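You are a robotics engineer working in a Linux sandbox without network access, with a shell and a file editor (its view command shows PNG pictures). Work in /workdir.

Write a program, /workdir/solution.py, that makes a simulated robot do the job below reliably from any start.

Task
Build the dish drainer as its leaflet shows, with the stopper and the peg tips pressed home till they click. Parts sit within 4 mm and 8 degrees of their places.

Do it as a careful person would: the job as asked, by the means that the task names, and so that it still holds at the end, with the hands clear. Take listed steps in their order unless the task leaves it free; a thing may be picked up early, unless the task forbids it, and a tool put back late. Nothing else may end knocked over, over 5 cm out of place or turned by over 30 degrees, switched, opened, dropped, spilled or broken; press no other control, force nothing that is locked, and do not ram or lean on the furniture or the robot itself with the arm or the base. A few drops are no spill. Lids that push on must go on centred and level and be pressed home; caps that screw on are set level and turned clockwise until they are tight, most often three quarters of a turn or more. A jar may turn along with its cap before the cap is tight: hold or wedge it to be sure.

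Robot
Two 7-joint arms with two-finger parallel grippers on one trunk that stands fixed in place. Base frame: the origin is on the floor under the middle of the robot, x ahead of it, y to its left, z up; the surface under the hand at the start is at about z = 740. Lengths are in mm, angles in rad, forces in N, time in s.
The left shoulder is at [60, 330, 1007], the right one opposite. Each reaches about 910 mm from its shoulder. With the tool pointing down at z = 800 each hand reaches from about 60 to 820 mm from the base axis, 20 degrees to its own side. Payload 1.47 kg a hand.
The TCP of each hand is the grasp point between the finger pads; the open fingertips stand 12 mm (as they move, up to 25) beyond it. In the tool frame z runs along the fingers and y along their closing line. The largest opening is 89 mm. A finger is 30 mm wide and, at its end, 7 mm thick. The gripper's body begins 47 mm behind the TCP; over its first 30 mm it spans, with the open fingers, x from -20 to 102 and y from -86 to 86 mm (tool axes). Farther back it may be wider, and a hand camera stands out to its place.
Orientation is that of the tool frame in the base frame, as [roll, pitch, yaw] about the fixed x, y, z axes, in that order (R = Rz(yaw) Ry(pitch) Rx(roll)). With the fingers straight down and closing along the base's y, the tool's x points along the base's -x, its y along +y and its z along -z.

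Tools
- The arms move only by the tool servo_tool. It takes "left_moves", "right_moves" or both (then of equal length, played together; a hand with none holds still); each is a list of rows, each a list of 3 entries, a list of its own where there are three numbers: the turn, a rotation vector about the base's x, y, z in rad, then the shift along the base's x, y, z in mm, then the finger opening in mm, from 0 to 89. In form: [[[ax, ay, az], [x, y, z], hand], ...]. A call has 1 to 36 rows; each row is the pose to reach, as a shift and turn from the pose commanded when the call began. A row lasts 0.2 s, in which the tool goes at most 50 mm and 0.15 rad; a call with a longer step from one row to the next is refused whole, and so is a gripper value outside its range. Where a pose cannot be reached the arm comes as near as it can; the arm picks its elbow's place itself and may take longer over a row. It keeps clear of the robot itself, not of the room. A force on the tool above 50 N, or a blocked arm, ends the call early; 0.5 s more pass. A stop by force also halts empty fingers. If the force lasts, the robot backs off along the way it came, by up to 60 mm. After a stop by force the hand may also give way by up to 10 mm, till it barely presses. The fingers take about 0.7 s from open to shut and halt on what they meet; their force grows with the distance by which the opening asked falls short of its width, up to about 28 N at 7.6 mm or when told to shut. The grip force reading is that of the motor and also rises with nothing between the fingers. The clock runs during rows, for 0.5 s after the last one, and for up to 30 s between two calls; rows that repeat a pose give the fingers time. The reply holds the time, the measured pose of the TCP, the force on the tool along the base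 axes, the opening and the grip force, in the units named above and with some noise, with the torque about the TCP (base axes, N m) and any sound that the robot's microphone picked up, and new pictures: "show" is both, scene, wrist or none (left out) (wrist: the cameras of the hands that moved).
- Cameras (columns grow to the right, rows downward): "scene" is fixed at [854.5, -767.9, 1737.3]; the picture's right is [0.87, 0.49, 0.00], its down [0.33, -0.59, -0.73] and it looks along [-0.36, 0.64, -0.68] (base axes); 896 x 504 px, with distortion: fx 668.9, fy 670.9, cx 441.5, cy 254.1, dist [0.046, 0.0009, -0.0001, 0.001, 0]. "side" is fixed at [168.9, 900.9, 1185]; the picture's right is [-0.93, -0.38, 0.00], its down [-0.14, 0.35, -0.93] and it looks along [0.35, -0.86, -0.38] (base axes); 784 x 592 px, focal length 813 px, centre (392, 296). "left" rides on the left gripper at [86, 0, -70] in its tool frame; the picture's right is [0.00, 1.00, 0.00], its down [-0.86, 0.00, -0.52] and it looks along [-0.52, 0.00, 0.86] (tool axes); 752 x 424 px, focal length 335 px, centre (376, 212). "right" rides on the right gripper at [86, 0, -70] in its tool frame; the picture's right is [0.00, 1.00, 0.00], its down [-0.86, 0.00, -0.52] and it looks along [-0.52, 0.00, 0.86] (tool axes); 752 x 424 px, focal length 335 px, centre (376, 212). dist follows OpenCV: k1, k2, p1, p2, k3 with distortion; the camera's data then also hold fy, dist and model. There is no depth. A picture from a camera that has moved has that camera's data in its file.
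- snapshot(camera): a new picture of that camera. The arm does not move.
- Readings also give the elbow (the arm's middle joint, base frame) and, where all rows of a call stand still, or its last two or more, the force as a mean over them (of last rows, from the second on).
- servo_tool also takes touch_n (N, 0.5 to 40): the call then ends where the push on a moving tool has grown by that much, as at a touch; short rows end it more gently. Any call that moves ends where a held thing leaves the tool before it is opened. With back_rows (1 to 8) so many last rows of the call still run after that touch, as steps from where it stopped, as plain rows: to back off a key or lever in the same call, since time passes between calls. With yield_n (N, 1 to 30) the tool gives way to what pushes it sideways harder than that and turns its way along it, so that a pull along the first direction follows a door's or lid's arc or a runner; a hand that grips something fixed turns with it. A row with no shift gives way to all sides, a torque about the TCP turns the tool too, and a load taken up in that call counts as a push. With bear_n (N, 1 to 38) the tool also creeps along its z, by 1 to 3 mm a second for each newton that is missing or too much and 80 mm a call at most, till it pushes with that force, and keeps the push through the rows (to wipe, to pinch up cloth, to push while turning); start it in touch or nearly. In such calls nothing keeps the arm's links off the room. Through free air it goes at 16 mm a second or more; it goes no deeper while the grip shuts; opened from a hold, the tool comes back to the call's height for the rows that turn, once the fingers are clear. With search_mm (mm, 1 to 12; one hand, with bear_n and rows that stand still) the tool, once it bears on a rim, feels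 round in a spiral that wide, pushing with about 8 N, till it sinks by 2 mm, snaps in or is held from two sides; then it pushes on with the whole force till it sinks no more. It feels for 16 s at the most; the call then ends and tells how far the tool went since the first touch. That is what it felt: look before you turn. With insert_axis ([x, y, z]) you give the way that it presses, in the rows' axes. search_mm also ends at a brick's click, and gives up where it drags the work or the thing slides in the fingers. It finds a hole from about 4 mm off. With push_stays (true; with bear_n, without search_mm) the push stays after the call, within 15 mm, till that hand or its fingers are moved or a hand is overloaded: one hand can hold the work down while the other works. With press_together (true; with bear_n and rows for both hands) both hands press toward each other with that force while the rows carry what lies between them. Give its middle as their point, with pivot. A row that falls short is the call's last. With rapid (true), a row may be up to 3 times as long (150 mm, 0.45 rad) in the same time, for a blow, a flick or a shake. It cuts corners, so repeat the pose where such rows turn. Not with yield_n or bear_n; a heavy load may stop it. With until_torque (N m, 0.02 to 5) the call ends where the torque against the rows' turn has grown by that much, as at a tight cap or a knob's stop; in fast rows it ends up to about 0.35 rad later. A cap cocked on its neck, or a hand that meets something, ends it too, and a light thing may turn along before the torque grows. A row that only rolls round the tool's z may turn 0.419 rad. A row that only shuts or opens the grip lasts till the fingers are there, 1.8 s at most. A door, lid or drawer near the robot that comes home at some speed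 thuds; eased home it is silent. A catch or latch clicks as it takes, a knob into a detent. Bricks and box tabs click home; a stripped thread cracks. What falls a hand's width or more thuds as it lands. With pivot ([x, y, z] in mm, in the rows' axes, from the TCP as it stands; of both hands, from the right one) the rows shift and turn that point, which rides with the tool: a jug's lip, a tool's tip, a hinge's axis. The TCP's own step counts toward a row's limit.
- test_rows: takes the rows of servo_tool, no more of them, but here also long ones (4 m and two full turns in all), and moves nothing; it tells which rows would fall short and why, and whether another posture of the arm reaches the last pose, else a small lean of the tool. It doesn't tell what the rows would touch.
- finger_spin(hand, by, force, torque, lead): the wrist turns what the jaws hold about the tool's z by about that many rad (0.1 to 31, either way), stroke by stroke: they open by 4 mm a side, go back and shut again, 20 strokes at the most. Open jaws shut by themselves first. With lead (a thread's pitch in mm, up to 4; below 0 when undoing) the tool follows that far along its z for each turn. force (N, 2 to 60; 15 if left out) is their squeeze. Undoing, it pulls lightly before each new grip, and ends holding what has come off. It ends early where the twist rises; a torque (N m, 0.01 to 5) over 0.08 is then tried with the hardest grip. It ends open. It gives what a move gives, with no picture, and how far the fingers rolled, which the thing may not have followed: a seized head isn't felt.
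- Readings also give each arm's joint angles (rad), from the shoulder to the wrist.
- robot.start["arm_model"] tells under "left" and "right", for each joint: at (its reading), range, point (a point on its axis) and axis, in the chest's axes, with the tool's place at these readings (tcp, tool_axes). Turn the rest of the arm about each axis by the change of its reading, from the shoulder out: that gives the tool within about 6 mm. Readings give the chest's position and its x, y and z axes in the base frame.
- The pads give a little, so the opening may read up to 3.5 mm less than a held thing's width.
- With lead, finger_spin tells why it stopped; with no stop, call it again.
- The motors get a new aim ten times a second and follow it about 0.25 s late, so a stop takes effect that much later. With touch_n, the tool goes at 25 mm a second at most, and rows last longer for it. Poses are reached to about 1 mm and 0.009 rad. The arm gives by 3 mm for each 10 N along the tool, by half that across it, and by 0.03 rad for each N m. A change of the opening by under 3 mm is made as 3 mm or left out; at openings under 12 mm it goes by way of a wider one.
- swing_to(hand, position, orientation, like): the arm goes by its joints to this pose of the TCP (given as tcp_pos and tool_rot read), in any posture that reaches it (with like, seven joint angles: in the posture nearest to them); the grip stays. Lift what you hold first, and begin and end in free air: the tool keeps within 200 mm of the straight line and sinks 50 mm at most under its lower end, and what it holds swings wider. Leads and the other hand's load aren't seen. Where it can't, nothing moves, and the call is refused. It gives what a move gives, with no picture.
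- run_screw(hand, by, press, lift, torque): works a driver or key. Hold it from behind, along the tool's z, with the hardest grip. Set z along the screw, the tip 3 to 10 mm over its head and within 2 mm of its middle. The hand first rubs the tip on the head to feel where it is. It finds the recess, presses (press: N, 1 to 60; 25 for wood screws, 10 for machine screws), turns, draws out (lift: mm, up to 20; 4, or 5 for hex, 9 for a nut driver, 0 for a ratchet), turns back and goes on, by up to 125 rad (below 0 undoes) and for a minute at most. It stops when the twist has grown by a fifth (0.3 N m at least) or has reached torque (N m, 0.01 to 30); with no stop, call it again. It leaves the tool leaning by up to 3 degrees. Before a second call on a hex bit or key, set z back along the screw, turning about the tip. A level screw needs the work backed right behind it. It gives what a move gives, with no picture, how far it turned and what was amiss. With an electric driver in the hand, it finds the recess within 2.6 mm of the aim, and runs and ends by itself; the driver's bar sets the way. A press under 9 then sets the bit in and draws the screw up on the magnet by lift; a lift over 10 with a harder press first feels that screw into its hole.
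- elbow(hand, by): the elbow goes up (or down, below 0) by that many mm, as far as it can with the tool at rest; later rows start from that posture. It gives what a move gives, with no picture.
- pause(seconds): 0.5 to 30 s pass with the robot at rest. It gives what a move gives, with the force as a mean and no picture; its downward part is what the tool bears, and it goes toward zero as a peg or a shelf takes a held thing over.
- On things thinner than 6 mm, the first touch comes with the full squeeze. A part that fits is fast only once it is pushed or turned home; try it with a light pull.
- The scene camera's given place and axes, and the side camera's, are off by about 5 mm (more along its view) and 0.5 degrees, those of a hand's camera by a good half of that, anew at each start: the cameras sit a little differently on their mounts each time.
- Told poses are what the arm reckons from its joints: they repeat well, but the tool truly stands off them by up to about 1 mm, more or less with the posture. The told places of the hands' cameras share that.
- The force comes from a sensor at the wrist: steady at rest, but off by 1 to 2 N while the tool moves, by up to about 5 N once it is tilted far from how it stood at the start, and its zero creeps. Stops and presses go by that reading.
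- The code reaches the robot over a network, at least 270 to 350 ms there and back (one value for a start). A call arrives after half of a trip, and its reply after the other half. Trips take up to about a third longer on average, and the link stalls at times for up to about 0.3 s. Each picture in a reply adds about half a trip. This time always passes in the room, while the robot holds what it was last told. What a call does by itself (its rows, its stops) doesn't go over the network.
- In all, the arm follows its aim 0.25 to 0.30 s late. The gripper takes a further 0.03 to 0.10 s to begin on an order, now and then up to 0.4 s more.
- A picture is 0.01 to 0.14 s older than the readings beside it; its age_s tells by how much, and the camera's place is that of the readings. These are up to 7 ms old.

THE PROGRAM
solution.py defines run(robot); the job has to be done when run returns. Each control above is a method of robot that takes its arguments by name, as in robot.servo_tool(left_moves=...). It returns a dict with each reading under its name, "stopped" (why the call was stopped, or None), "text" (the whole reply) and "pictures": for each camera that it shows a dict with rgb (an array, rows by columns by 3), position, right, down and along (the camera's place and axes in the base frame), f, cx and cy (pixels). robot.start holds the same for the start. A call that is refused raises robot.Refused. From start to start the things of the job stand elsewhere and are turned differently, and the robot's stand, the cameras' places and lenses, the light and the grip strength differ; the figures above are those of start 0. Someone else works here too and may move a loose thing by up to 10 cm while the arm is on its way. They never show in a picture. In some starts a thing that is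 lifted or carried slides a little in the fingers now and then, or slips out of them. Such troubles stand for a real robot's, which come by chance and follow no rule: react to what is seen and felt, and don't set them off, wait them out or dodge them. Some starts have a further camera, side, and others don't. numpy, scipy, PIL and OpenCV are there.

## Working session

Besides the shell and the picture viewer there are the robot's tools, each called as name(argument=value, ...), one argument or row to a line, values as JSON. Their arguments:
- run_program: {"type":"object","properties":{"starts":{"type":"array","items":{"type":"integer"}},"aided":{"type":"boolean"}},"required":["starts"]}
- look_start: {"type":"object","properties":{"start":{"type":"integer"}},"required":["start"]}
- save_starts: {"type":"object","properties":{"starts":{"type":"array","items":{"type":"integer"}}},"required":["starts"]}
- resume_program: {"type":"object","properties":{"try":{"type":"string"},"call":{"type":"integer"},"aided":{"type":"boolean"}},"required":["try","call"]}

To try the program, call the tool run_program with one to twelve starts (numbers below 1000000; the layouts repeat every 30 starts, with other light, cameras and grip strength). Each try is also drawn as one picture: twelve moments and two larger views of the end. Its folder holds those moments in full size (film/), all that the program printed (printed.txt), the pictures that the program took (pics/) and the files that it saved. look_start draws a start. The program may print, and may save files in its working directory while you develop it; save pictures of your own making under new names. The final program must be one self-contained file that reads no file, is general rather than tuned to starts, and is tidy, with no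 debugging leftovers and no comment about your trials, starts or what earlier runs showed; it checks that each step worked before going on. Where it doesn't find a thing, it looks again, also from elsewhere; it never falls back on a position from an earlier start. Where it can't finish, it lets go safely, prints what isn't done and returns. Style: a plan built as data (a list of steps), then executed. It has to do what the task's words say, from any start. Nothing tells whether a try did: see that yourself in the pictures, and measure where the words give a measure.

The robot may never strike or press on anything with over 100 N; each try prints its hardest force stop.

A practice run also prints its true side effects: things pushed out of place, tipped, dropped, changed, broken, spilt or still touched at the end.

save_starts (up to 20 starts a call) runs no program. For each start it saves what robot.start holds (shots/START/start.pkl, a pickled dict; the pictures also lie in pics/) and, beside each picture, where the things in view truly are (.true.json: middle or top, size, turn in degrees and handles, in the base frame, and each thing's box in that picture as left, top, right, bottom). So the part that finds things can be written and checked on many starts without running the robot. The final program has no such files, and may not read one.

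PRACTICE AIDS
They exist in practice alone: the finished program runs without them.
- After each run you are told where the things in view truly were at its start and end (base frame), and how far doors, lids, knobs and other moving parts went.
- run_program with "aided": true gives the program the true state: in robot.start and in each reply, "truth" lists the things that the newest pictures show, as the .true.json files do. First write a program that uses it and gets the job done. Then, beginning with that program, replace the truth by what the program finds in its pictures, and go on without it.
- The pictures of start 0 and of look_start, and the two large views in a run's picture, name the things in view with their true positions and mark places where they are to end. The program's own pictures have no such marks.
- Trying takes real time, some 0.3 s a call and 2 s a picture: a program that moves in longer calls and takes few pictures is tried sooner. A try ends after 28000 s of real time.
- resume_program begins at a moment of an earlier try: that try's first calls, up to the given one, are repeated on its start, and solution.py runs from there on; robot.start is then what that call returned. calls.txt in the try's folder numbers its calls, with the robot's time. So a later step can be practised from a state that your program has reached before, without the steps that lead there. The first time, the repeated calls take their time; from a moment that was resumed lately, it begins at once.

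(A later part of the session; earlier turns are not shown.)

```bash
cd /workdir && cat src/30_vision.py
```

```text
# ---------------------------------------------------------------- vision

COLOURS = {"light": (1 / 3, 1 / 3, 1 / 3), "teal": (-1, 0.55, 0.45), "red": (0.8, -0.5, -0.3), "wood": (0.7, 0.3, -1)}
PIXEL_ERROR = 1.0


def look_up(image, uv, how=cv2.INTER_LINEAR):
    uv = (uv - 0.5).astype(np.float32)
    return cv2.remap(image, uv[..., 0], uv[..., 1], how, borderMode=cv2.BORDER_REPLICATE)


class Camera:
    def __init__(self, T, f, centre):
        self.T, self.f, self.centre = T, f, np.asarray(centre, float)

    def project(self, points):
        """Pixels and depths of points."""
        q = (points - self.T[:3, 3]) @ self.T[:3, :3]
        return self.centre + self.f * q[..., :2] / np.maximum(q[..., 2:], 1.0), q[..., 2]

    def slopes(self, points):
        """How the pixels change as the points move: n x 2 x 3."""
        uv, depth = self.project(points)
        R = self.T[:3, :3]
        return (self.f * R.T[None, :2] - (uv - self.centre)[..., None] * R[:, 2]) / depth[:, None, None]

    def trace(self, edge, T, step=3.0):
        """Points along an edge as it is seen from here, and their outward normals in the picture."""
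        eye, found = self.T[:3, 3], []
        pieces = [apply(T, p) for p in edge.pieces]
        if edge.style in ("rim", "line") and unit(eye - pieces[0].mean(axis=0)) @ T[:3, :3] @ edge.facing < 0.25:
            return np.zeros((0, 3)), np.zeros((0, 2))
        pixels = [self.project(p)[0].astype(np.float32) for p in pieces]
        for k, (points, uv) in enumerate(zip(pieces, pixels)):
            order = cv2.convexHull(uv, returnPoints=False)[:, 0] if edge.style == "outline" else np.arange(len(uv))[::-1]
            if edge.style in ("outline", "rim"):
                order = np.r_[order, order[0]]
            points, uv = points[order], uv[order]
            depth = np.maximum(self.project(points)[1], 1.0)
            run = np.r_[0, np.cumsum(np.linalg.norm(np.diff(uv, axis=0), axis=1))]
            n = int(np.clip(run[-1] / step, 8, 240))
            at = (np.arange(n) + 0.5) * run[-1] / n
            i = np.clip(np.searchsorted(run, at) - 1, 0, len(run) - 2)
            t = (at - run[i]) / np.maximum(run[i + 1] - run[i], 1e-9)
            t = t * depth[i] / (t * depth[i] + (1 - t) * depth[i + 1])
            X = points[i] + (points[i + 1] - points[i]) * t[:, None]
            normals = unit(uv[i + 1] - uv[i])[:, ::-1] * (1, -1)
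            if edge.style == "wire":
                out = unit(np.cross(points[i + 1] - points[i], X - eye)) * edge.radius
                out *= np.sign(((self.project(X + out)[0] - self.project(X)[0]) * normals).sum(axis=1))[:, None]
                X, normals = np.vstack([X + out, X - out]), np.vstack([normals, -normals])
            for other in pixels[:k] + pixels[k + 1:]:
                hull = cv2.convexHull(other)
                keep = np.array([cv2.pointPolygonTest(hull, (u, v), True) < -1 for u, v in self.project(X)[0]], bool)
                X, normals = X[keep], normals[keep]
            found.append((X, normals))
        return np.vstack([f[0] for f in found]), np.vstack([f[1] for f in found])


class View(Camera):
    """A hand camera's picture. Its place follows the hand's calibration."""

    def __init__(self, hand, picture):
        self.hand, self.tool = hand, hand.T
        self.f, self.centre = picture["f"], np.array([picture["cx"], picture["cy"]])
        self.blinds = [b.moved(hand.T) for b in finger_boxes(hand.opening) + body_boxes(hand.opening)[:1]] + hand.other.boxes()
        rgb = np.asarray(picture["rgb"], np.float32)[..., :3]
        self.size = np.array(rgb.shape[1::-1])
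        few = rgb[::4, ::4].reshape(-1, 3)
        grey = few[(np.ptp(few, axis=1) < 0.25 * few.max(axis=1)) & (few.max(axis=1) < 245) & (few.min(axis=1) > 40)]
        self.rgb = rgb * (grey.mean() / grey.mean(axis=0)) if len(grey) > 500 else rgb
        self.cache, self.open = {}, np.ones(rgb.shape[:2], np.float32)

    @property
    def T(self):
        return self.tool @ self.hand.mount

    def ignoring(self, things):
        """This view with the edges of known things blotted out, and the leaflet's drawings dimmed."""
        view = copy.copy(self)
        view.cache, view.open = {}, self.open.copy()
        for thing in sorted(things, key=lambda thing: thing.kind is not LEAFLET):
            if thing.kind is LEAFLET:
                uv, depth = self.project(apply(thing.T, printed(product(range(-210, 211, 30), range(0, 301, 30)))))
                if (depth > 20).any():
                    cv2.fillConvexPoly(view.open, cv2.convexHull(np.int32(uv[depth > 20])), 0.5)
            for _, X, _, _ in self.samples(thing.kind, thing.T, []):
                for u, v in self.project(X)[0]:
                    cv2.circle(view.open, (int(u), int(v)), 2, 0.0, -1)
        return view

    def channel(self, colour):
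        """The picture in one colour, and the slope per pixel at which an edge begins to count."""
        if colour not in self.cache:
            image = cv2.GaussianBlur(self.rgb @ np.float32(COLOURS[colour]), (0, 0), 0.7)
            grain = np.median(np.abs(image[::3, 2:] - image[::3, :-2])) / 2
            self.cache[colour] = image, max(2.5, 5 * float(grain))
        return self.cache[colour]

    def gradient(self, colour, blur, uv):
        """The direction in which a colour grows at these pixels: of length 1 at a clear edge, shorter elsewhere."""
        if (colour, blur) not in self.cache:
            image, least = self.channel(colour)
            dy, dx = np.gradient(cv2.GaussianBlur(image, (0, 0), blur))
            scale = np.sqrt(dx ** 2 + dy ** 2 + (2.5 * least / blur) ** 2)
            self.cache[colour, blur] = np.uint8(np.dstack([dx, dy]) * (self.open / scale)[..., None] * 127 + 128.5)
        return (np.float32(look_up(self.cache[colour, blur], uv)) - 128) / 127

    @cached_property
    def ridges(self):
        """How much each pixel looks like the middle of a thin white line, from 0 to 1."""
        image, least = self.channel("light")
        image = cv2.GaussianBlur(image, (0, 0), 1.0)
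        steps = [np.rint(far * way).astype(int) for way in circle(1, 0, n=16)[:8, :2] for far in (4, 6)]
        rise = np.max([image - np.maximum(np.roll(image, step, (0, 1)), np.roll(image, -step, (0, 1))) for step in steps], axis=0)
        rise = np.maximum(rise, 0) / (4 * least)
        white = cv2.blur(np.ptp(self.rgb, axis=-1), (3, 3)) < 0.22 * image
        return np.float32(white * cv2.erode(self.open, np.ones((3, 3))) * rise ** 2 / (1 + rise ** 2))

    def sees(self, points, hiding=()):
        uv, depth = self.project(points)
        seen = (depth > 20) & (uv > 4).all(axis=-1) & (uv < self.size - 4).all(axis=-1)
        if seen.any():
            eye, low, high = self.T[:3, 3], uv[seen].min(axis=0), uv[seen].max(axis=0)
            for box in list(hiding) + self.blinds:
                middle, far = self.project(box.T[:3, 3])
                size = norm(box.half) + 2
                spread = 2.5 * self.f * size / max(far - size, 1e-3)
                if (middle + spread > low).all() and (middle - spread < high).all():
                    seen[seen] = ~box.hides(eye, points[seen], 0.7)
        return seen

    def samples(self, kind, T, hiding):
        """The visible edge points of a thing: (looks, points, normals, trust) for each sort of edge."""
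        sorts = {}
        for edge in kind.edges:
            X, normals = self.trace(edge, T)
            sorts.setdefault((edge.looks, edge.sunk), []).append((X, normals, np.full(len(X), edge.trust)))
        found = []
        for (looks, sunk), parts in sorts.items():
            X, normals, trust = (np.concatenate(p) for p in zip(*parts))
            seen = self.sees(X, hiding + [b.moved(T) for b in kind.solids if sunk])
            if seen.any():
                found.append((looks, X[seen], normals[seen], trust[seen]))
        return found

    def nearest_edges(self, looks, points, normals, reach):
        """For each point, how far out along its normal the picture has an edge, and how clear that is (0 to 1)."""
        offsets = np.arange(-reach - 1, reach + 1.1, 0.5)
        lines = self.project(points)[0][:, None] + normals[:, None] * offsets[:, None]
        along = (normals[:, ::-1] * (1, -1))[:, None]
        slope = 0
        for colour, sign in looks:
            image, least = self.channel(colour)
            profile = sum(look_up(image, lines + k * along, cv2.INTER_CUBIC) for k in (-1, 0, 1)) / 3
            slope = np.maximum(slope, sign * (profile[:, :-2] - profile[:, 2:]) / least)
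        left, mid, right, offsets = slope[:, :-2], slope[:, 1:-1], slope[:, 2:], offsets[2:-2]
        peaks = np.where((mid >= left) & (mid > right), mid, 0) * look_up(self.open, lines[:, 2:-2])
        best = np.arange(len(points)), (peaks * np.exp(-(offsets / reach) ** 2)).argmax(axis=1)
        fine = 0.25 * (left[best] - right[best]) / np.minimum(left[best] - 2 * mid[best] + right[best], -1e-6)
        return offsets[best[1]] + np.clip(fine, -0.3, 0.3), peaks[best] ** 2 / (1 + peaks[best] ** 2)


@dataclass
class Fit:
    """support is the share of the model's edges that the pictures bear out, ends that of the edges that run across them."""
    T: np.ndarray
    support: float = 0.0
    ends: float = 0.0
    count: int = 0

    def merit(self):
        return self.support * self.count / (self.count + 20)

    def gain(self):
        """A measure that favours the pose which explains the most."""
        return self.count * (self.support - 0.35)

    def proves(self, kind, leniency=1.0):
        return self.count >= 10 and self.support * leniency >= kind.proof

    def is_sure(self):
        return self.count >= 20 and self.support >= 0.58

    def disproves(self, kind, leniency=1.0):
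        return self.count >= 20 and self.support * leniency < kind.proof


def motion_slopes(slopes, points, frame):
    """How pixels change with a twist of the points in a frame: n x 2 x 6."""
    g = slopes @ frame[:3, :3]
    return np.concatenate([g, np.cross(apply(inverse(frame), points)[:, None], g)], axis=-1)


def rough_twist(kind, T, views, sigma, frame, hiding):
    """The twist, among many drawn within sigma, that lays the model best on the pictures' edges."""
    sets = []
    for view in views:
        for looks, X, normals, trust in view.samples(kind, T, hiding):
            few = slice(None, None, 1 + len(X) // 150)
            X, normals = X[few], normals[few]
            sets.append((view, looks, view.project(X)[0], motion_slopes(view.slopes(X), X, frame), normals, trust[few]))
    best, random = np.zeros(6), np.random.default_rng(0)
    total = sum(s[5].sum() for s in sets)
    for spread, blur, count in ((1.2, 2.5, 1500), (0.5, 2.5, 400), (0.3, 1.2, 400), (0.12, 1.2, 300)) if sets else ():
        tries = np.vstack([best, best + spread * sigma * random.standard_normal((count, 6))])
        score = -0.006 * ((tries / sigma) ** 2).sum(axis=1)
        for view, looks, uv, J, normals, trust in sets:
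            pixels = np.float32(uv) + (np.float32(tries) @ np.float32(J).reshape(-1, 6).T).reshape(len(tries), -1, 2)
            match = 0
            for colour, sign in looks:
                growth = view.gradient(colour, blur, pixels) * np.float32(-sign * normals)
                match = np.maximum(match, growth[..., 0] + growth[..., 1])
            score += match ** 2 @ trust / total
        best = tries[score.argmax()]
    return best


def fit(kind, T, views, sigma, frame=None, hiding=(), mount_sigma=None):
    """Refine a pose on the pictures' edges; sigma is the doubt about it, as a twist in frame.

    With mount_sigma the camera's place on the hand is refined along with it.
    """
    frame, hiding = T if frame is None else frame, list(hiding)
    hand, mount = views[0].hand, views[0].hand.mount
    doubt = np.maximum(np.r_[sigma, 0.3, np.zeros(6) if mount_sigma is None else mount_sigma], 1e-5)
    x = np.zeros(13)
    if mount_sigma is None:
        x[:6] = rough_twist(kind, T, views, doubt[:6], frame, hiding)
    for reach in (4.0, 3.0, 2.0, 2.0) if mount_sigma is None else (12.0, 9.0, 6.0, 4.0, 3.0, 2.0, 2.0):
        now, rows = frame @ twist(x[:6]) @ inverse(frame) @ T, []
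        for view in views:
            for looks, X, normals, trust in view.samples(kind, now, hiding):
                offset, clear = view.nearest_edges(looks, X, normals, reach)
                slopes = normals[:, None] @ view.slopes(X)
                J = np.c_[motion_slopes(slopes, X, frame @ twist(x[:6]))[:, 0], np.ones(len(X)),
                          -motion_slopes(slopes, X, view.T)[:, 0]]
                rows.append((J, offset - x[6], clear, trust, normals[:, 1] ** 4))
        if not rows:
            return Fit(T)
        J, miss, clear, trust, across = (np.concatenate(r) for r in zip(*rows))
        change = np.zeros(13)
        for scale in np.linspace(reach, max(reach / 4, 0.6), 5):
            weight = trust * clear / (1 + ((miss - J @ change) / scale) ** 2) ** 2 / PIXEL_ERROR ** 2
            change = np.linalg.solve(J.T @ (J * weight[:, None]) + np.diag(doubt ** -2), J.T @ (weight * miss) - x / doubt ** 2)
        x += change
        if mount_sigma is not None:
            hand.mount = mount @ twist(x[7:])
    borne = trust * clear * np.exp(-((miss - J @ change) / 1.5) ** 2)
    return Fit(frame @ twist(x[:6]) @ inverse(frame) @ T, borne.sum() / trust.sum(), borne @ across / (trust @ across + 1e-9), len(miss))


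class Survey:
    """Pictures laid onto level planes over a part of the table, to search them for things."""

    def __init__(self, views, low, high, cell=2.5):
        self.views, self.cell = views, cell
        self.xs, self.ys = np.arange(low[0], high[0], cell), np.arange(low[1], high[1], cell)
        self.shape = tuple(fft.next_fast_len(len(a) + int(230 / cell)) for a in (self.xs, self.ys))
        self.planes, self.spectra = {}, {}

    def plane(self, z):
        """For each view, the homography from cells at height z to pixels, and the cells that it sees."""
        if z not in self.planes:
            X = np.stack(np.broadcast_arrays(self.xs[::3, None], self.ys[::3], z), -1)
            cells = np.array([[0, self.cell, self.xs[0]], [self.cell, 0, self.ys[0]], [0, 0, z], [0, 0, 1]])
            self.planes[z] = []
            for view in self.views:
                lens = np.array([[view.f, 0, view.centre[0] - 0.5], [0, view.f, view.centre[1] - 0.5], [0, 0, 1]])
                self.planes[z].append((view, lens @ inverse(view.T)[:3] @ cells, view.sees(X)))
        return self.planes[z]

    def spectrum(self, colour, z):
        """The spectrum of the edge directions at height z, as complex numbers."""
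        if (colour, z) not in self.spectra:
            total, count, size = 0, 0, (len(self.ys), len(self.xs))
            for view, homography, seen in self.plane(z):
                image, least = view.channel(colour)
                if colour in ("teal", "red"):
                    image = np.maximum(image - 0.35 * view.channel("light")[0], 0) * 2
                dx, dy = np.gradient(cv2.GaussianBlur(self.laid(cv2.GaussianBlur(image, (0, 0), 1.0), homography), (0, 0), 0.8))
                seen = cv2.resize(np.float32(seen), size) > 0.99
                total = total + seen * self.laid(view.open, homography) * (dx + 1j * dy) / np.sqrt(dx ** 2 + dy ** 2 + (2 * least) ** 2)
                count = count + seen
            self.spectra[colour, z] = fft.fft2(np.complex64(total / np.maximum(count, 1)), self.shape)
        return self.spectra[colour, z]

    def wires(self, wire, known):
        """The likeliest poses of a bent white wire that may lie any way, best first. known lists the boxes of other things."""
        zs, size, volume = TABLE_Z + self.cell * np.arange(1, 56), (len(self.ys), len(self.xs)), []
        for z in zs:
            seen = [(cv2.resize(np.float32(seen), size) > 0.99, self.laid(view.ridges, homography)) for view, homography, seen in self.plane(z)]
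            volume.append(sum(a * b for a, b in seen) / np.maximum(sum(a for a, _ in seen), 3))
        volume, origin = np.dstack(volume), np.array([self.xs[0], self.ys[0], zs[0]])
        peaks = np.argwhere((volume > 0.3) & (volume >= ndimage.maximum_filter(volume, 3)))
        points = origin + self.cell * peaks[np.argsort(-volume[tuple(peaks.T)])]
        points = points[np.min([box.distance(points) for box in known], axis=0) > 1.5][:400]
        if len(points) < 3:
            return []
        found = np.random.default_rng(0).choice(points, (400000, 3))
        found = found[((sides(found) > 30) & (sides(found) < 120)).all(axis=1)][:8000]
        model = np.array(list(product(wire, repeat=3)))
        match = model[KDTree(sides(model)).query(sides(found), 4)[1].ravel()]
        found = found.repeat(4, axis=0)
        rotations = triads(found) @ triads(match).transpose(0, 2, 1)
        places = found.mean(axis=1) - (rotations @ match.mean(axis=1)[..., None])[..., 0]
        traces = wire @ rotations.transpose(0, 2, 1) + places[:, None]
        scores = ndimage.map_coordinates(ndimage.maximum_filter(volume, 2) ** 2, ((traces - origin) / self.cell).T, order=1).mean(axis=0)
        poses = []
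        while len(poses) < 8 and scores.max(initial=0) > 0.03:
            best = scores.argmax()
            poses.append(pose(places[best], rotations[best]))
            scores[np.linalg.norm(traces[:, [0, -1]].mean(axis=1) - traces[best, [0, -1]].mean(axis=0), axis=1) < 10] = 0
        return poses

    def laid(self, image, homography):
        return cv2.warpPerspective(image, homography, (len(self.ys), len(self.xs)),
                                   flags=cv2.INTER_LINEAR | cv2.WARP_INVERSE_MAP, borderMode=cv2.BORDER_REPLICATE)

    def search(self, kind, rest=np.eye(4), yaws=None):
        """Yields the likeliest poses of a thing that rests on the table like that, with their scores, best first."""
        above = Camera(shift(z=600) @ FINGERS_DOWN, 600.0, (0, 0))
        layers = {}
        for edge in kind.edges:
            X, normals = above.trace(edge, rest, step=2.0)
            if edge.sunk or not len(X):
                continue
            colour, sign = edge.looks[0]
            for (x, y, z), (u, v) in zip(X, normals):
                darker = sign * (u - 1j * v)
                mark = (x + 1j * y + 1.2 * darker, -darker / math.sqrt(len(X)))
                layers.setdefault((colour, TABLE_Z + 10 * round(z / 10)), []).append(mark)
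        layers = {key: np.array(marks).T for key, marks in layers.items()}
        weight = sum(np.abs(marks[1]).sum() for marks in layers.values())
        size = max(np.abs(marks[0]).max() for marks in layers.values())
        standing = lean_of(rest) < 0.1
        if yaws is None:
            span = 2 * math.pi / (max(kind.folds, 1) if standing else 1)
            yaws = [0.0] if standing and not kind.folds else np.arange(0, span, min(2 * self.cell / size, 0.3))
        best = np.zeros((len(self.xs), len(self.ys)), np.float32)
        best_yaw = np.zeros_like(best)
        for yaw in yaws:
            product = 0
            for key, marks in layers.items():
                where, normals = marks * np.exp(1j * yaw)
                stencil = np.zeros(self.shape, np.complex64)
                np.add.at(stencil, (np.rint(where.real / self.cell).astype(int), np.rint(where.imag / self.cell).astype(int)), normals)
                product = product + self.spectrum(*key) * fft.fft2(stencil).conj()
            score = fft.ifft2(product).real[:best.shape[0], :best.shape[1]] / weight
            best_yaw[score > best] = yaw
            best = np.maximum(best, score)
        while best.max() > 0.15:
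            i, j = np.unravel_index(best.argmax(), best.shape)
            yield best[i, j], upright(self.xs[i], self.ys[j], TABLE_Z, float(best_yaw[i, j])) @ rest
            best[np.hypot(self.xs[:, None] - self.xs[i], self.ys - self.ys[j]) < max(16, min(size / 2, 25))] = 0
```

```bash
cd /workdir && cat src/40_hand.py
```

```text
# ---------------------------------------------------------------- the hands

class Trouble(Exception):
    """Something did not go as planned."""


class Stuck(Trouble):
    """An arm cannot go on from where it is."""


def heading_of(tool):
    """The way a tool's camera side faces, from its closing line."""
    return math.atan2(tool[0, 1], -tool[1, 1])


def raised(T, by):
    return shift(z=by) @ T


class Hand:
    """An arm with its gripper and camera. T is the measured pose of its tool, aim the commanded one."""

    def __init__(self, robot, name, side):
        self.robot, self.name, self.side = robot, name, side
        start = robot.start
        self.shoulder = np.add(start["chest position"], start["arm_model"][name]["point"][0])
        self.heard, self.other = "", None
        self.read(start)
        self.aim, self.asked = self.T, min(self.opening, 89.0)
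        camera = start["pictures"][name]
        axes = Rotation.from_matrix(np.array([camera["right"], camera["down"], camera["along"]]).T)
        self.mount = inverse(self.T) @ pose(camera["position"], axes.as_matrix())
        self.home = upright(*self.shoulder + (250, 215 * side, 10), 40 * DEG * side) @ FINGERS_DOWN

    def read(self, reply):
        def reading(name):
            return np.array(reply[f"{self.name}_{name}"], float)

        self.T = pose(reading("tcp_pos"), Rotation.from_euler("xyz", reading("tool_rot")).as_matrix())
        self.opening, self.force = float(reading("opening")), reading("ft_force")
        self.elbow, joints = reading("elbow"), reading("joint angles")
        forearm = self.wrist(self.T) - self.elbow
        self.wound = max(abs(joints[0]), abs(joints[2]), abs(joints[4])) > 1.45 or joints[5] < 0
        rough = math.atan2(forearm[1], forearm[0]) + self.side * joints[6]
        self.heading = rough + wrap(heading_of(self.T) - rough)
        self.heard += " " + str(reply.get("heard", ""))

    def boxes(self):
        return ([box.moved(self.T) for box in finger_boxes(self.opening) + body_boxes(self.opening)]
                + [Box.along(self.wrist(self.T), self.elbow, 55)])

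    @staticmethod
    def wrist(tool):
        return apply(tool, (0, 0, -247))

    def facing(self, point):
        x, y, _ = point - self.shoulder
        return math.atan2(y, x)

    def bearing(self, tool):
        return self.facing(self.wrist(tool))

    def spin(self, tool):
        """How far the wrist is wound from its middle."""
        return wrap(heading_of(tool) - self.bearing(tool))

    def reach(self, tool):
        """How far the arm is from being stretched, and from being folded up."""
        x, y, z = apply(inverse(tool), self.shoulder) + (0, 0, 247)
        span = math.hypot(math.hypot(x, y) - 76, z)
        return 644 - span, span - 235

    def within_reach(self, tool):
        """The nearest pose at the same height that the arm reaches with ease."""
        for _ in range(60):
            far, near = self.reach(tool)
            if min(far, near) > 8:
                break
            tool = shift(*unit((tool[:3, 3] - self.shoulder) * (1, 1, 0)) * math.copysign(5, far - near)) @ tool
        return tool

    def leg(self, start, heading, end):
        """The pose as a function of the share of the way, and the turn in all. The wrist never winds past its end."""
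        swing = wrap(heading_of(end) - heading)
        if abs(swing) > 0.3:
            swing = self.bearing(end) + self.spin(end) - heading
        lean = rotvec(inverse(start) @ turn(z=-swing) @ end)

        def at(share):
            rotation = (turn(z=share * swing) @ start @ turn(*share * lean))[:3, :3]
            return pose(start[:3, 3] + share * (end[:3, 3] - start[:3, 3]), rotation)

        return at, swing, abs(swing) + norm(lean)

    def poses(self, waypoints, step, start=None):
        """Poses along the waypoints, at most step apart: a list for each leg."""
        here, heading = (self.aim, self.heading) if start is None else (start, self.bearing(start) + self.spin(start))
        legs = []
        for there in waypoints:
            at, swing, angle = self.leg(here, heading, there)
            n = 1 + int((norm(there[:3, 3] - here[:3, 3]) + 110 * angle) / step)
            legs.append([at((k + 1) / n) for k in range(n)])
            here, heading = there, heading + swing
        return legs

    def rows(self, poses):
        return [[rotvec(T @ inverse(self.aim)).tolist(), (T[:3, 3] - self.aim[:3, 3]).tolist(), self.asked] for T in poses]

    def can_follow(self, waypoints):
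        poses = sum(self.poses(waypoints, 200), [])
        rows, last = self.rows(poses), np.zeros(3)
        for row in rows:
            axis = unit(np.array(row[0]))
            last = row[0] + axis * 2 * math.pi * round((last - row[0]) @ axis / (2 * math.pi))
            row[0] = last.tolist()
        return "fall short" not in self.robot.test_rows(**{f"{self.name}_moves": rows[:36]})["text"]

    def play(self, poses, **options):
        """One call of the servo. Tells whether it ran to its end."""
        reply = self.robot.servo_tool(**{f"{self.name}_moves": self.rows(poses)}, **options)
        self.read(reply)
        off = untwist(inverse(poses[-1]) @ self.T)
        if reply["stopped"] or "bear_n" in options or norm(off[:3]) > 3 or norm(off[3:]) > 0.03:
            self.aim = self.T
        else:
            self.aim = poses[-1] @ twist(0.2 * off) if norm(self.force) < 3 else poses[-1]
        return not reply["stopped"]

    def is_at(self, target):
        return norm(self.T[:3, 3] - target[:3, 3]) < 4 and norm(rotvec(inverse(target) @ self.T)) < 0.04

    def move(self, target, step=45.0):
        """Go straight to a pose through free air, easing in and out."""
        for _ in range(2):
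            at, _, angle = self.leg(self.aim, self.heading, target)
            distance = norm(target[:3, 3] - self.aim[:3, 3])
            calls = 1 + int(max(angle / 2.8, distance / (21 * step)))
            n = 1 + int(1.5 * max(distance / step, angle / 0.14) / calls)
            shares = np.minimum(np.arange(1, n + 2) / n, 1)
            for k in range(calls):
                if not self.play([at((k + s * s * (3 - 2 * s)) / calls) for s in shares]):
                    raise Trouble(f"the {self.name} hand was stopped on its way")
            if self.is_at(target):
                return
        raise Stuck(f"the {self.name} hand fell short of its aim")

    def follow(self, waypoints):
        for waypoint in waypoints:
            self.move(waypoint)

    def feel(self, target, force, step=4.0):
        """Go slowly to a pose. Tells whether it got there without meeting this force."""
        at = self.leg(self.aim, self.heading, target)[0]
        n = min(36, 1 + int(norm(target[:3, 3] - self.aim[:3, 3]) / step))
        return self.play([at((k + 1) / n) for k in range(n)], touch_n=force)

    def press(self, force):
        """Bear straight down with this force, and ease off again."""
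        self.play([self.aim] * 7, bear_n=force, insert_axis=[0, 0, -1])

    def grip(self, opening, at=None):
        self.asked = float(min(max(opening, 0), 89))
        self.play([self.aim if at is None else at] * 4)

    def look(self):
        return View(self, self.robot.snapshot(camera=self.name)["pictures"][self.name])

    def viewpoint(self, target, distance, heading=0.0, tilt=0.0):
        """The tool pose from which the camera looks straight at a point."""
        tool = turn(z=heading) @ turn(y=-tilt) @ FINGERS_DOWN
        return shift(*target - apply(tool @ self.mount, (0, 0, distance))) @ tool

    def unwind(self):
        """At home, take the posture from which the most is in reach."""
        with suppress(self.robot.Refused):
            self.read(self.robot.swing_to(
                hand=self.name, position=self.home[:3, 3].tolist(), like=[-0.7, -0.3, 0, 2.15, 0, 1.25, 0],
                orientation=Rotation.from_matrix(self.home[:3, :3]).as_euler("xyz").tolist()))
        self.aim = self.home

    def clearance(self, tool, opening, cloud, load=()):
        """The least distance between a cloud of points and the hand, its load and its forearm at this pose."""
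        local = apply(inverse(tool), cloud)
        boxes = finger_boxes(opening) + body_boxes(opening) + list(load)
        ahead = max(box.T[2, 3] + norm(box.half) for box in boxes)
        near = local[(np.abs(local[:, :2]) < 160).all(axis=1) & (local[:, 2] < ahead + 30)]
        gap = min([40.0] + [box.distance(near).min() for box in boxes if len(near)])
        wrist = self.wrist(tool)
        high, arm = cloud[cloud[:, 2] > min(wrist[2], self.shoulder[2]) - 110] - wrist, self.shoulder - wrist
        if len(high):
            along = np.clip(high @ arm / (arm @ arm), 0, 1)
            gap = min(gap, np.linalg.norm(high - along[:, None] * arm, axis=1).min() - 65)
        return float(gap)
```

```bash
cd /workdir && cat src/50_plan.py src/60_room.py src/65_choice.py
```

```text
# ---------------------------------------------------------------- the plan

@dataclass(eq=False)
class Step:
    """Put a part at its place on the tray. It meets its seat entry above that; on lists the steps it rests on."""
    words: str
    kind: Kind
    place: np.ndarray
    entry: float
    on: tuple = ()
    press: float = 12.0
    clicks: bool = False


STOPPER_STEP = Step("stopper in the drain", STOPPER, upright(*DRAIN, 5.5), 4.7, press=30, clicks=True)
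RAIL_STEPS = tuple(Step(f"rail {k + 1} on its pins", RAIL, upright(RAIL_X, y, FLOOR), 14) for k, y in enumerate((RAIL_Y, -RAIL_Y)))
HOOP_STEPS = tuple(Step(f"hoop {k + 1} in the rails", HOOP, upright(RAIL_X + x, 0, FLOOR, math.pi / 2), 20, RAIL_STEPS)
                   for k, x in enumerate(HOLES))
HOLDER_STEP = Step("cutlery holder in its seat", HOLDER, upright(*SEAT, FLOOR, math.pi / 2), 9.5)
DIVIDER_STEPS = tuple(Step(f"divider {k + 1} in the holder", DIVIDER, HOLDER_STEP.place @ upright(x, 0, 4.3, math.pi / 2), 96, (HOLDER_STEP,))
                      for k, x in enumerate((18, -18)))
PEG_STEPS = tuple(Step(f"peg {k + 1} in its socket", PEG, upright(*p, FLOOR), 23) for k, p in enumerate(SOCKETS))
TIP_STEPS = tuple(Step(f"tip {k + 1} on its peg", TIP, peg.place @ shift(z=102), 13, (peg,), press=30, clicks=True)
                  for k, peg in enumerate(PEG_STEPS))

PLAN = [STOPPER_STEP, *RAIL_STEPS, *HOOP_STEPS, HOLDER_STEP, *DIVIDER_STEPS, *PEG_STEPS, *TIP_STEPS]


# ---------------------------------------------------------------- what stands where, and the ways between

WORK_AREA = (170, -540), (970, 570)
STOCK = [(RAIL, 2), (HOLDER, 1), (HOOP_RACK, 1), (PEG_BLOCK, 1), (STOPPER, 1), (TIP, 3)]


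def doubt(across, height=0.3, lean=0.0, yaw=0.0):
    """The doubt about a standing thing's pose, from mm and degrees."""
    return np.array([across, across, height, lean * DEG, lean * DEG, yaw * DEG])


def level(T):
    """The pose stood upright."""
    return upright(*T[:3, 3], yaw_of(T))


class Room:
    """The things that are known, the hands' poses that went badly, and the berths: where loose parts stood on the table."""

    def __init__(self):
        self.things, self.shunned, self.berths = [], [], []

    def boxes(self, *without):
        return [box for thing in self.things if thing not in without for box in thing.boxes()]

    def cloud(self, *without):
        return np.vstack([apply(thing.T, thing.kind.skin) for thing in self.things if thing not in without])

    def obstacles(self, hand, load):
        return np.vstack([self.cloud(load)] + [box.skin(25) for box in hand.other.boxes()])

    def all(self, kind):
        return [thing for thing in self.things if thing.kind is kind]

    def is_vacant(self, kind, T, *without, give=1.5):
        points = apply(T, kind.skin[::1 + len(kind.skin) // 400])
        return kind.bottom(T) > TABLE_Z - 1 - give and all(box.distance(points).min() > -give for box in self.boxes(*without))

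    def refresh(self, thing, views, sigma, frame=None):
        """Measure a thing anew about where it was, and give the fit."""
        sigma = sigma * (1, 1, 1, 1, 1, bool(thing.kind.folds) or frame is not None)
        found = fit(thing.kind, thing.T, views, sigma, frame, self.boxes(thing))
        if found.proves(thing.kind):
            thing.T = found.T
        return found

    def carried_by(self, host):
        return [thing for thing in self.things if thing.host is host]

    def sightings(self, kind, survey, yaws, without, leniency):
        """Yields the poses at which the survey shows a thing of this kind that is not known yet, the clearest first."""
        sigma, hiding = doubt(3, yaw=2 if kind.folds else 0), self.boxes(*without)
        likely = (T for _, T in islice(survey.search(kind, yaws=yaws), 80) if self.is_vacant(kind, T, *without))
        for _ in range(4):
            fits = [fit(kind, T, survey.views, sigma, hiding=hiding) for T in islice(likely, 6)]
            for found in sorted(fits, key=Fit.merit, reverse=True):
                if found.proves(kind, leniency) and self.is_vacant(kind, found.T, *without):
                    yield found.T

    def locate(self, thing, survey, yaws=None, leniency=1.0):
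        """Find a thing in a survey; a rack counts only if its parts are seen in it. Tells whether it was found."""
        kind, parts = thing.kind, self.carried_by(thing)

        def fullness(T):
            hiding = [box.moved(T) for box in kind.solids]
            return np.mean([fit(part.kind, T @ part.local, survey.views, doubt(1, lean=1), hiding=hiding).support for part in parts])

        for T in self.sightings(kind, survey, yaws, [thing] + parts, leniency):
            if kind in RACKED and parts:
                score, T = max(((fullness(T @ half), T @ half) for half in kind.turns()), key=lambda pair: pair[0])
                if score < 0.3:
                    continue
            thing.T = T
            return True
        return False

    def settle(self, thing, views, guesses, spread):
        """The best fit of a part that may lie any way, from guesses that are off by about spread."""
        kind, hiding = thing.kind, self.boxes(thing)
        sigma = np.r_[np.ones(3), np.full(3, 2 / kind.size) * (1, 1, bool(kind.folds))]
        for share, keep in ((1, 6), (0.6, 3), (0.25, 1)):
            fits = [fit(kind, T, views, share * spread * sigma, T @ kind.middle, hiding) for T in guesses]
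            fits = sorted((f for f in fits if self.is_vacant(kind, f.T, thing, *self.all(LEAFLET), give=1 + spread)),
                          key=Fit.gain, reverse=True)[:keep]
            guesses = [f.T for f in fits]
        return fits[0] if fits else Fit(thing.T)

    def hunches(self, kind, views, middle):
        """Yields lists of poses at which the views may show a fallen part, the lowest attitudes first."""
        if kind is HOOP:
            yield Survey(views, middle[:2] - 330, middle[:2] + 330).wires(hoop_wire(17, 6), self.boxes())
        rests = kind.rests()
        searches = [(views, rests[:3] + [pose()])]
        searches += [([view], [raised(rest, lift) for rest in rests]) for lift in (0, 30) for view in views[:2] if kind is not HOOP]
        for group, poses in searches:
            survey = Survey(group, middle[:2] - 250, middle[:2] + 250)
            hints = [hint for T in poses for hint in islice(survey.search(kind, T), 3) if self.is_vacant(kind, hint[1], give=7)]
            yield [T for _, T in sorted(hints, key=lambda hint: -hint[0])[:16]]

    def discover(self, thing, views, middle):
        """The best fit that the views give of a part that may lie anywhere about a point."""
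        best = self.settle(thing, views, [thing.T], 5)
        for guesses in self.hunches(thing.kind, views, middle):
            if best.merit() > 0.6:
                break
            best = max(best, self.settle(thing, views, guesses, 5), key=Fit.gain)
            print("   tier", len(guesses), xyy(best.T @ thing.kind.middle), round(best.support, 2), best.count)  #D
        return best

    def revise(self, views, middle):
        """Bring what stands around a point up to date."""
        survey = Survey(views, middle[:2] - 330, middle[:2] + 330)
        for thing in self.things:
            if not thing.host and thing.stands() and norm(thing.T[:3, 3] - middle) < 250:
                if self.refresh(thing, views, doubt(1.5, yaw=0.7)).disproves(thing.kind):
                    self.locate(thing, survey, yaw_of(thing.T) + np.arange(-35, 35) * DEG if thing.kind.folds == 1 else None)

    def spot(self, kind, survey, yaws=None, leniency=1.0):
        """Add one more thing of a kind, if the survey shows it."""
        thing = Thing(kind, pose())
        family = [thing] + [Thing(k, local, thing) for k, local in RACKED.get(kind, ())]
        self.things += family
        if self.locate(thing, survey, yaws, leniency):
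            self.berths += [thing.T[:3, 3]] if kind.grasps else []
            return thing
        del self.things[-len(family):]
        return None

    def strain(self, hand, tool, lift):
        """What it costs the arm to be at this pose and to rise from it."""
        (far, near), (far_up, near_up) = hand.reach(tool), hand.reach(raised(tool, lift))
        ease, spin = min(far, near, far_up, near_up), abs(hand.spin(tool))
        if ease < -3 or min(far, near) < 0 or spin > 130 * DEG:
            return math.inf
        shunned = sum(5 for other, T in self.shunned if other is hand and norm(untwist(inverse(T) @ tool) / (40, 40, 40, .5, .5, .5)) < 1)
        across = max(0, -hand.side * tool[1, 3] - 60) / 100
        return (spin / 1.3) ** 2 + max(0, 40 - ease) / 15 + max(0, -hand.reach(raised(tool, lift + 90))[0]) / 30 + across + shunned

    def route(self, hand, start, target, opening, load=None, held=None):
        """Waypoints from start to target, up, across and down, as low as is safe. load is held at that pose in the tool."""
        cloud, boxes = self.obstacles(hand, load), [box.moved(held) for box in load.kind.solids] if load else []

        def free(start, way, least):
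            ease = min(0, *hand.reach(start)) - 3
            return all(min(hand.reach(T)) >= ease and hand.clearance(T, opening, cloud, boxes) >= least
                       for leg in hand.poses(way, 20 if least >= 10 else 7, start) for T in leg)

        def climb(T, height):
            least = min(10, hand.clearance(T, opening, cloud, boxes) - 1.5)
            for aside in [np.zeros(3), *circle(40, 0, n=8), *circle(90, 0, n=8)]:
                low = shift(*aside) @ T
                way = [low, hand.within_reach(raised(low, height - T[2, 3]))]
                if free(T, way, least) and hand.clearance(way[1], opening, cloud, boxes) >= 20:
                    return way
            return None

        base = max(max(T[2, 3], T[2, 3] + TABLE_Z + 60 - lowest(boxes + finger_boxes(opening), T)) for T in (start, target))
        for height in base + np.arange(0, 260, 25):
            up, down = climb(start, height), climb(target, height)
            for pull in (0, 80, 160, -80) if up and down else ():
                middle = hand.poses([down[1]], 5, up[1])[0]
                across = [shift(x=-pull) @ middle[len(middle) // 2], down[1]] if pull else [down[1]]
                if free(up[1], across, 20):
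                    way = [start] + up + across + [down[0], target]
                    return [b for a, b in zip(way, way[1:]) if not np.allclose(a, b, atol=1e-3)]
        raise Stuck(f"there is no free way for the {hand.name} hand")


# ---------------------------------------------------------------- which hand takes a part, and how

@dataclass
class Handling:
    """How a hand takes a part: pick and place are its like poses at either end.

    place is None if the part is to be passed on; meeting is the other hand's pose if it comes from there.
    A part that lies badly is only set down again, at the pose rest, or only pushed along by the shift way.
    """
    cost: float
    hand: Hand
    grasp: Grasp
    pick: np.ndarray
    place: np.ndarray = None
    meeting: np.ndarray = None
    rest: np.ndarray = None
    way: np.ndarray = None


def by_cost(option):
    return option.cost


class Planner:
    """Chooses the grasps that bring a part to its goal."""
    LIMIT = 40.0

    def __init__(self, room, hands, thing, goal, entry):
        self.room, self.hands, self.thing, self.kind = room, hands, thing, thing.kind
        self.goal, self.entry, self.cloud = level(goal), entry, room.cloud(thing)

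    def best_turn(self, hand, grasp, T, turns, lift, limit):
        """The cheapest of a part's like poses for this grasp, and its cost."""
        best = limit, None
        jaws = Box.between((-PAD_HALF, -grasp.opening / 2, -20), (PAD_HALF, grasp.opening / 2, fingertip(grasp.width) - 3))
        options = [(self.room.strain(hand, T @ half @ grasp.tool, lift), half) for half in turns]
        for cost, half in sorted(options, key=lambda option: option[0]):
            if cost >= best[0]:
                break
            tools = [raised(T @ half @ grasp.tool, up) for up in (0, lift / 2, lift)]
            tools += [] if grasp.usual else [T @ half @ grasp.backed(by) for by in (20, 40, 60)]
            gap = min(hand.clearance(tool, grasp.opening, self.cloud, () if grasp.usual else [jaws]) for tool in tools)
            cost += 12 / min(gap, 12) - 1 if gap > 1 else 12 - gap
            if gap > (-2.5 if grasp.usual else 0.3) and cost < best[0]:
                best = cost, half
        return best

    def placing(self, hand, grasp, limit):
        """The cost of putting the part down with this grasp, and its turn there."""
        more = 0
        if not grasp.usual:
            tilt = tilt_of(grasp.tool)
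            more = 2 * slant(tilt) + 10 * abs(grasp.tool[2, 1])
            if not -46 < tilt < 76:
                return limit, None
        lift = max(self.entry + 25, self.kind.lift(grasp))
        cost, place = self.best_turn(hand, grasp, self.goal, self.kind.turns(), lift, limit - more)
        return more + cost, place

    def first(self):
        """The best way to take the part from where it is."""
        usual = self.thing.stands() and self.usual_pick()
        options = [usual] if usual else [self.odd_pick(), self.standing_up(), self.pushing()]
        return min(filter(None, options), key=by_cost, default=None)

    def usual_pick(self):
        best, limit = None, self.LIMIT
        for grasp, hand in product(sorted(self.kind.grasps, key=by_cost), self.hands):
            cost, pick = self.best_turn(hand, grasp, level(self.thing.T), self.kind.turns(), self.kind.lift(grasp), limit - grasp.cost)
            more, place = (0, None) if pick is None else self.placing(hand, grasp, limit - grasp.cost - cost)
            if place is not None:
                limit = grasp.cost + cost + more
                best = Handling(limit, hand, grasp, pick, place)
        return best

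    @cached_property
    def odd_picks(self):
        picks = []
        for grasp, hand in product(self.kind.odd_grasps(self.thing.T), self.hands):
            cost, pick = self.best_turn(hand, grasp, self.thing.T, [pose()], self.kind.lift(grasp), self.LIMIT)
            if pick is not None:
                picks.append(Handling(grasp.cost + cost, hand, grasp, pick))
        return sorted(picks, key=by_cost)

    def odd_pick(self):
        best, limit, passings = None, 2 * self.LIMIT, 0
        for option in self.odd_picks:
            more, place = self.placing(option.hand, option.grasp, limit - option.cost)
            if place is not None:
                limit = option.cost + more
                best = replace(option, cost=limit, place=place)
            if not self.kind.small and option.cost + 3 < limit and passings < 20:
                passings += 1
                for onward in self.passes(option.hand, option.grasp, limit - option.cost)[:1]:
                    limit = option.cost + onward.cost
                    best = replace(option, cost=limit)
        return best

    def standing_up(self):
        """The best way to set a small part down on a free berth, as upright as the wrist allows."""
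        kind, options = self.kind, []
        for option, tilt in product(self.odd_picks if kind.small else [], range(-45, 61, 15)):
            tool, grasp = turn(y=-tilt * DEG) @ FINGERS_DOWN, option.grasp
            T = tool @ inverse(grasp.tool)
            floor = min(kind.bottom(T), lowest(finger_boxes(grasp.width), tool), lowest(body_boxes(grasp.opening), tool) - 6)
            cost = option.cost + 10 + slant(tilt) / 3 + lean_of(T) / DEG / 5 + (kind.bottom(T) - floor) / 2
            options.append(replace(option, cost=cost, rest=shift(*-T[:2, 3], -floor) @ T))
        for option in sorted(options, key=by_cost):
            rests = [upright(*berth, option.hand.facing(berth) + spin * DEG) @ option.rest
                     for berth in self.room.berths for spin in (0, 45, -45)]
            rests = [rest for rest in rests if np.linalg.norm(self.cloud - rest[:3, 3], axis=1).min() > 35]
            cost, rest = self.best_turn(option.hand, option.grasp, pose(), rests, 40, 8)
            if rest is not None:
                return replace(option, cost=option.cost + cost, rest=rest)
        return None

    def slides(self):
        """For each way in which the part is free to slide: what that gains in room for the fingers, its heading and how far."""
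        T, kind, middle = self.thing.T, self.kind, self.thing.middle()
        own, berths = apply(T, kind.skin[::1 + len(kind.skin) // 200]), np.array(self.room.berths)
        boxes = [Box(box.T, np.maximum(box.half, 3)) for box in self.room.boxes(self.thing)
                 if box.distance(own).min() < 130 and box.skin(999)[:, 2].max() > kind.bottom(T) + 3]
        fingers = [apply(T @ grasp.tool, oblong(PAD_HALF, grasp.opening / 2 + 5, fingertip(grasp.width) - 3))
                   for grasp in kind.odd_grasps(T, tilts=[0], depths=[0], spares=[13])] or [own]

        def gaps(points):
            return np.min([np.full(points.shape[:-1], 20.0)] + [box.distance(points) for box in boxes], axis=0)

        def room(way):
            return gaps(fingers + way).min(axis=1).max() + gaps(own + way).mean() / 4

        axis, clear, found = max(T[:3, :3].T, key=lambda axis: norm(axis[:2])), own[gaps(own) > -0.5], []
        for heading in math.atan2(axis[1], axis[0]) + np.arange(16) * math.pi / 8:
            ahead, options = turn(z=heading)[:3, 0], []
            for far in range(5, 101, 5):
                if (gaps(clear + far * ahead) < -1.5).any() or middle[0] + far * ahead[0] < min(middle[0] - 5, berths[:, 0].min()):
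                    break
                inward = far * ahead @ unit(berths.mean(axis=0) - middle)
                options.append((room(far * ahead) - room(0 * ahead) + inward / 80 - far / 40, heading, far))
            found += sorted(options[2:])[-1:]
        return sorted(found, reverse=True)

    def pushing(self):
        """The best way to push a part that lies too close to other things into the open, with the fingers nearly shut."""
        thing, kind, opening = self.thing, self.kind, 6
        own = apply(thing.T, kind.skin)
        heights = np.arange(kind.bottom(thing.T) + 0.5, own[:, 2].max() - 2, 4)
        for gain, heading, far in [] if thing.host or (thing.stands() and kind.height > 30) else self.slides():
            frame = upright(*thing.middle()[:2], 0, heading)
            behind = min(x for x, y, _ in apply(inverse(frame), own) if abs(y) < 16) - 19
            way, options = (far + 4) * frame[:3, 0], []
            for height, quarter, hand in product(heights, range(4), self.hands):
                tool = frame @ upright(behind, 0, height + fingertip(opening), quarter * math.pi / 2) @ FINGERS_DOWN
                cost = max(self.room.strain(hand, shift(*share * way) @ tool, 40) for share in (0, 1)) + (height - heights[0]) / 4
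                options.append(Handling(cost, hand, Grasp(inverse(thing.T) @ tool, opening, opening, 0, usual=False), pose(), way=way))
            for option in sorted((option for option in options if option.cost < self.LIMIT), key=by_cost):
                tool, hand = thing.T @ option.grasp.tool, option.hand
                tools = (raised(shift(*share * way) @ tool, up) for share, up in product(np.linspace(0, 1, 5), (0, 40)))
                if hand.clearance(tool, opening, own) > 1 and all(hand.clearance(T, opening, self.cloud) > 0.3 for T in tools):
                    return replace(option, cost=option.cost + (60 if gain < 4 else 45 if kind.small else 20) + 10 * thing.pushes)
        return None

    @cached_property
    def takings(self):
        """The grasps with which a hand may take the part over: to put it down, or to pass it back."""
        kind, options = self.kind, []
        likes = kind.turns()[::1 if kind.folds else 3]
        likes += [like @ kind.flip for like in likes if kind.reversible]
        for hand, grasp in product(self.hands, kind.grasps):
            cost, place = self.placing(hand, grasp, self.LIMIT)
            options += [Handling(grasp.cost + cost, hand, grasp, like, place) for like in likes if place is not None]
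        for hand, side in product(self.hands, (1, -1)):
            lying = shift(z=2 * TABLE_Z) @ turn(x=side * math.pi / 2)
            options += [Handling(grasp.cost + 8, hand, grasp, pose()) for grasp in kind.odd_grasps(lying, (0, 30, -30), [6], [13])]
        return sorted(options, key=by_cost)

    def passes(self, giver, hold, limit, last=False):
        """Ways for the other hand to take over from this grasp, the cheapest first."""
        found = []
        body = np.vstack([box.skin(12) for box in finger_boxes(hold.opening) + body_boxes(hold.opening)])
        for option in self.takings:
            if option.hand is giver or option.cost >= limit or (last and option.place is None):
                continue
            boxes = finger_boxes(option.grasp.opening) + body_boxes(option.grasp.opening)
            points = apply(inverse(option.pick @ option.grasp.tool) @ hold.tool, body)
            gap = min(box.distance(points).min() for box in boxes)
            if gap < 10:
                continue
            cost, meeting = self.meeting(giver, hold.tool, option.pick @ option.grasp.tool)
            cost += option.cost + 60 / min(gap, 40)
            if option.place is None and cost < limit:
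                cost += min([back.cost for back in self.passes(option.hand, option.grasp, limit - cost, last=True)], default=math.inf)
            if cost < limit:
                found.append(replace(option, cost=cost, meeting=meeting))
                limit = min(limit, cost + 2)
        return sorted(found, key=by_cost)

    def lowered(self, handling, held):
        """The giver's pose for a meeting, as near over the table as there is room for."""
        taker, grasp = handling.hand, handling.grasp
        for drop in (150, 120, 90, 60, 30):
            giving = raised(handling.meeting, -drop)
            tools = [(taker.other, giving)] + [(taker, giving @ held @ handling.pick @ grasp.backed(by)) for by in (0, 60)]
            load = [box.moved(held) for box in self.kind.solids]
            if (lowest(load, giving) > TABLE_Z + 50 and taker.other.clearance(giving, 0, self.cloud, load) > 25
                    and all(self.room.strain(hand, tool, 0) < 6 and hand.clearance(tool, 60, self.cloud) > 25
                            and lowest(body_boxes(60), tool) > TABLE_Z + 60 for hand, tool in tools)):
                return giving
        return handling.meeting

    def meeting(self, giver, giving, taking):
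        """The easiest pose before the chest for a hand that gives a part, and its cost; the grasps are in the part's frame."""
        angle, normal = math.acos(np.clip(giving[:3, 2] @ taking[:3, 2], -1, 1)), np.cross(giving[:3, 2], taking[:3, 2])
        normal = unit(normal + 1e-4 * giving[:3, 1])
        between = pose((giving[:3, 3] + taking[:3, 3]) / 2, np.c_[normal, np.cross(giving[:3, 2], normal), giving[:3, 2]])
        facing = turn(z=(1 - giver.side) * math.pi / 2) @ FINGERS_DOWN
        best = math.inf, None
        for yaw, forward, share in product((0, -30, 30), (0, 25, 50), (1 / 2, 1 / 3, 2 / 3)):
            part = (upright(giver.shoulder[0] + 380, 0, giver.shoulder[2], yaw * DEG) @ turn(y=-forward * DEG)
                    @ facing @ turn(x=-share * angle) @ inverse(between))
            tools = (giver, part @ giving), (giver.other, part @ taking)
            cost = sum(self.room.strain(hand, tool, 0) + 3 * tool[2, 1] ** 4 + max(0, -tool[2, 0]) for hand, tool in tools)
            if cost < best[0]:
                best = cost, part @ giving
        return best
```

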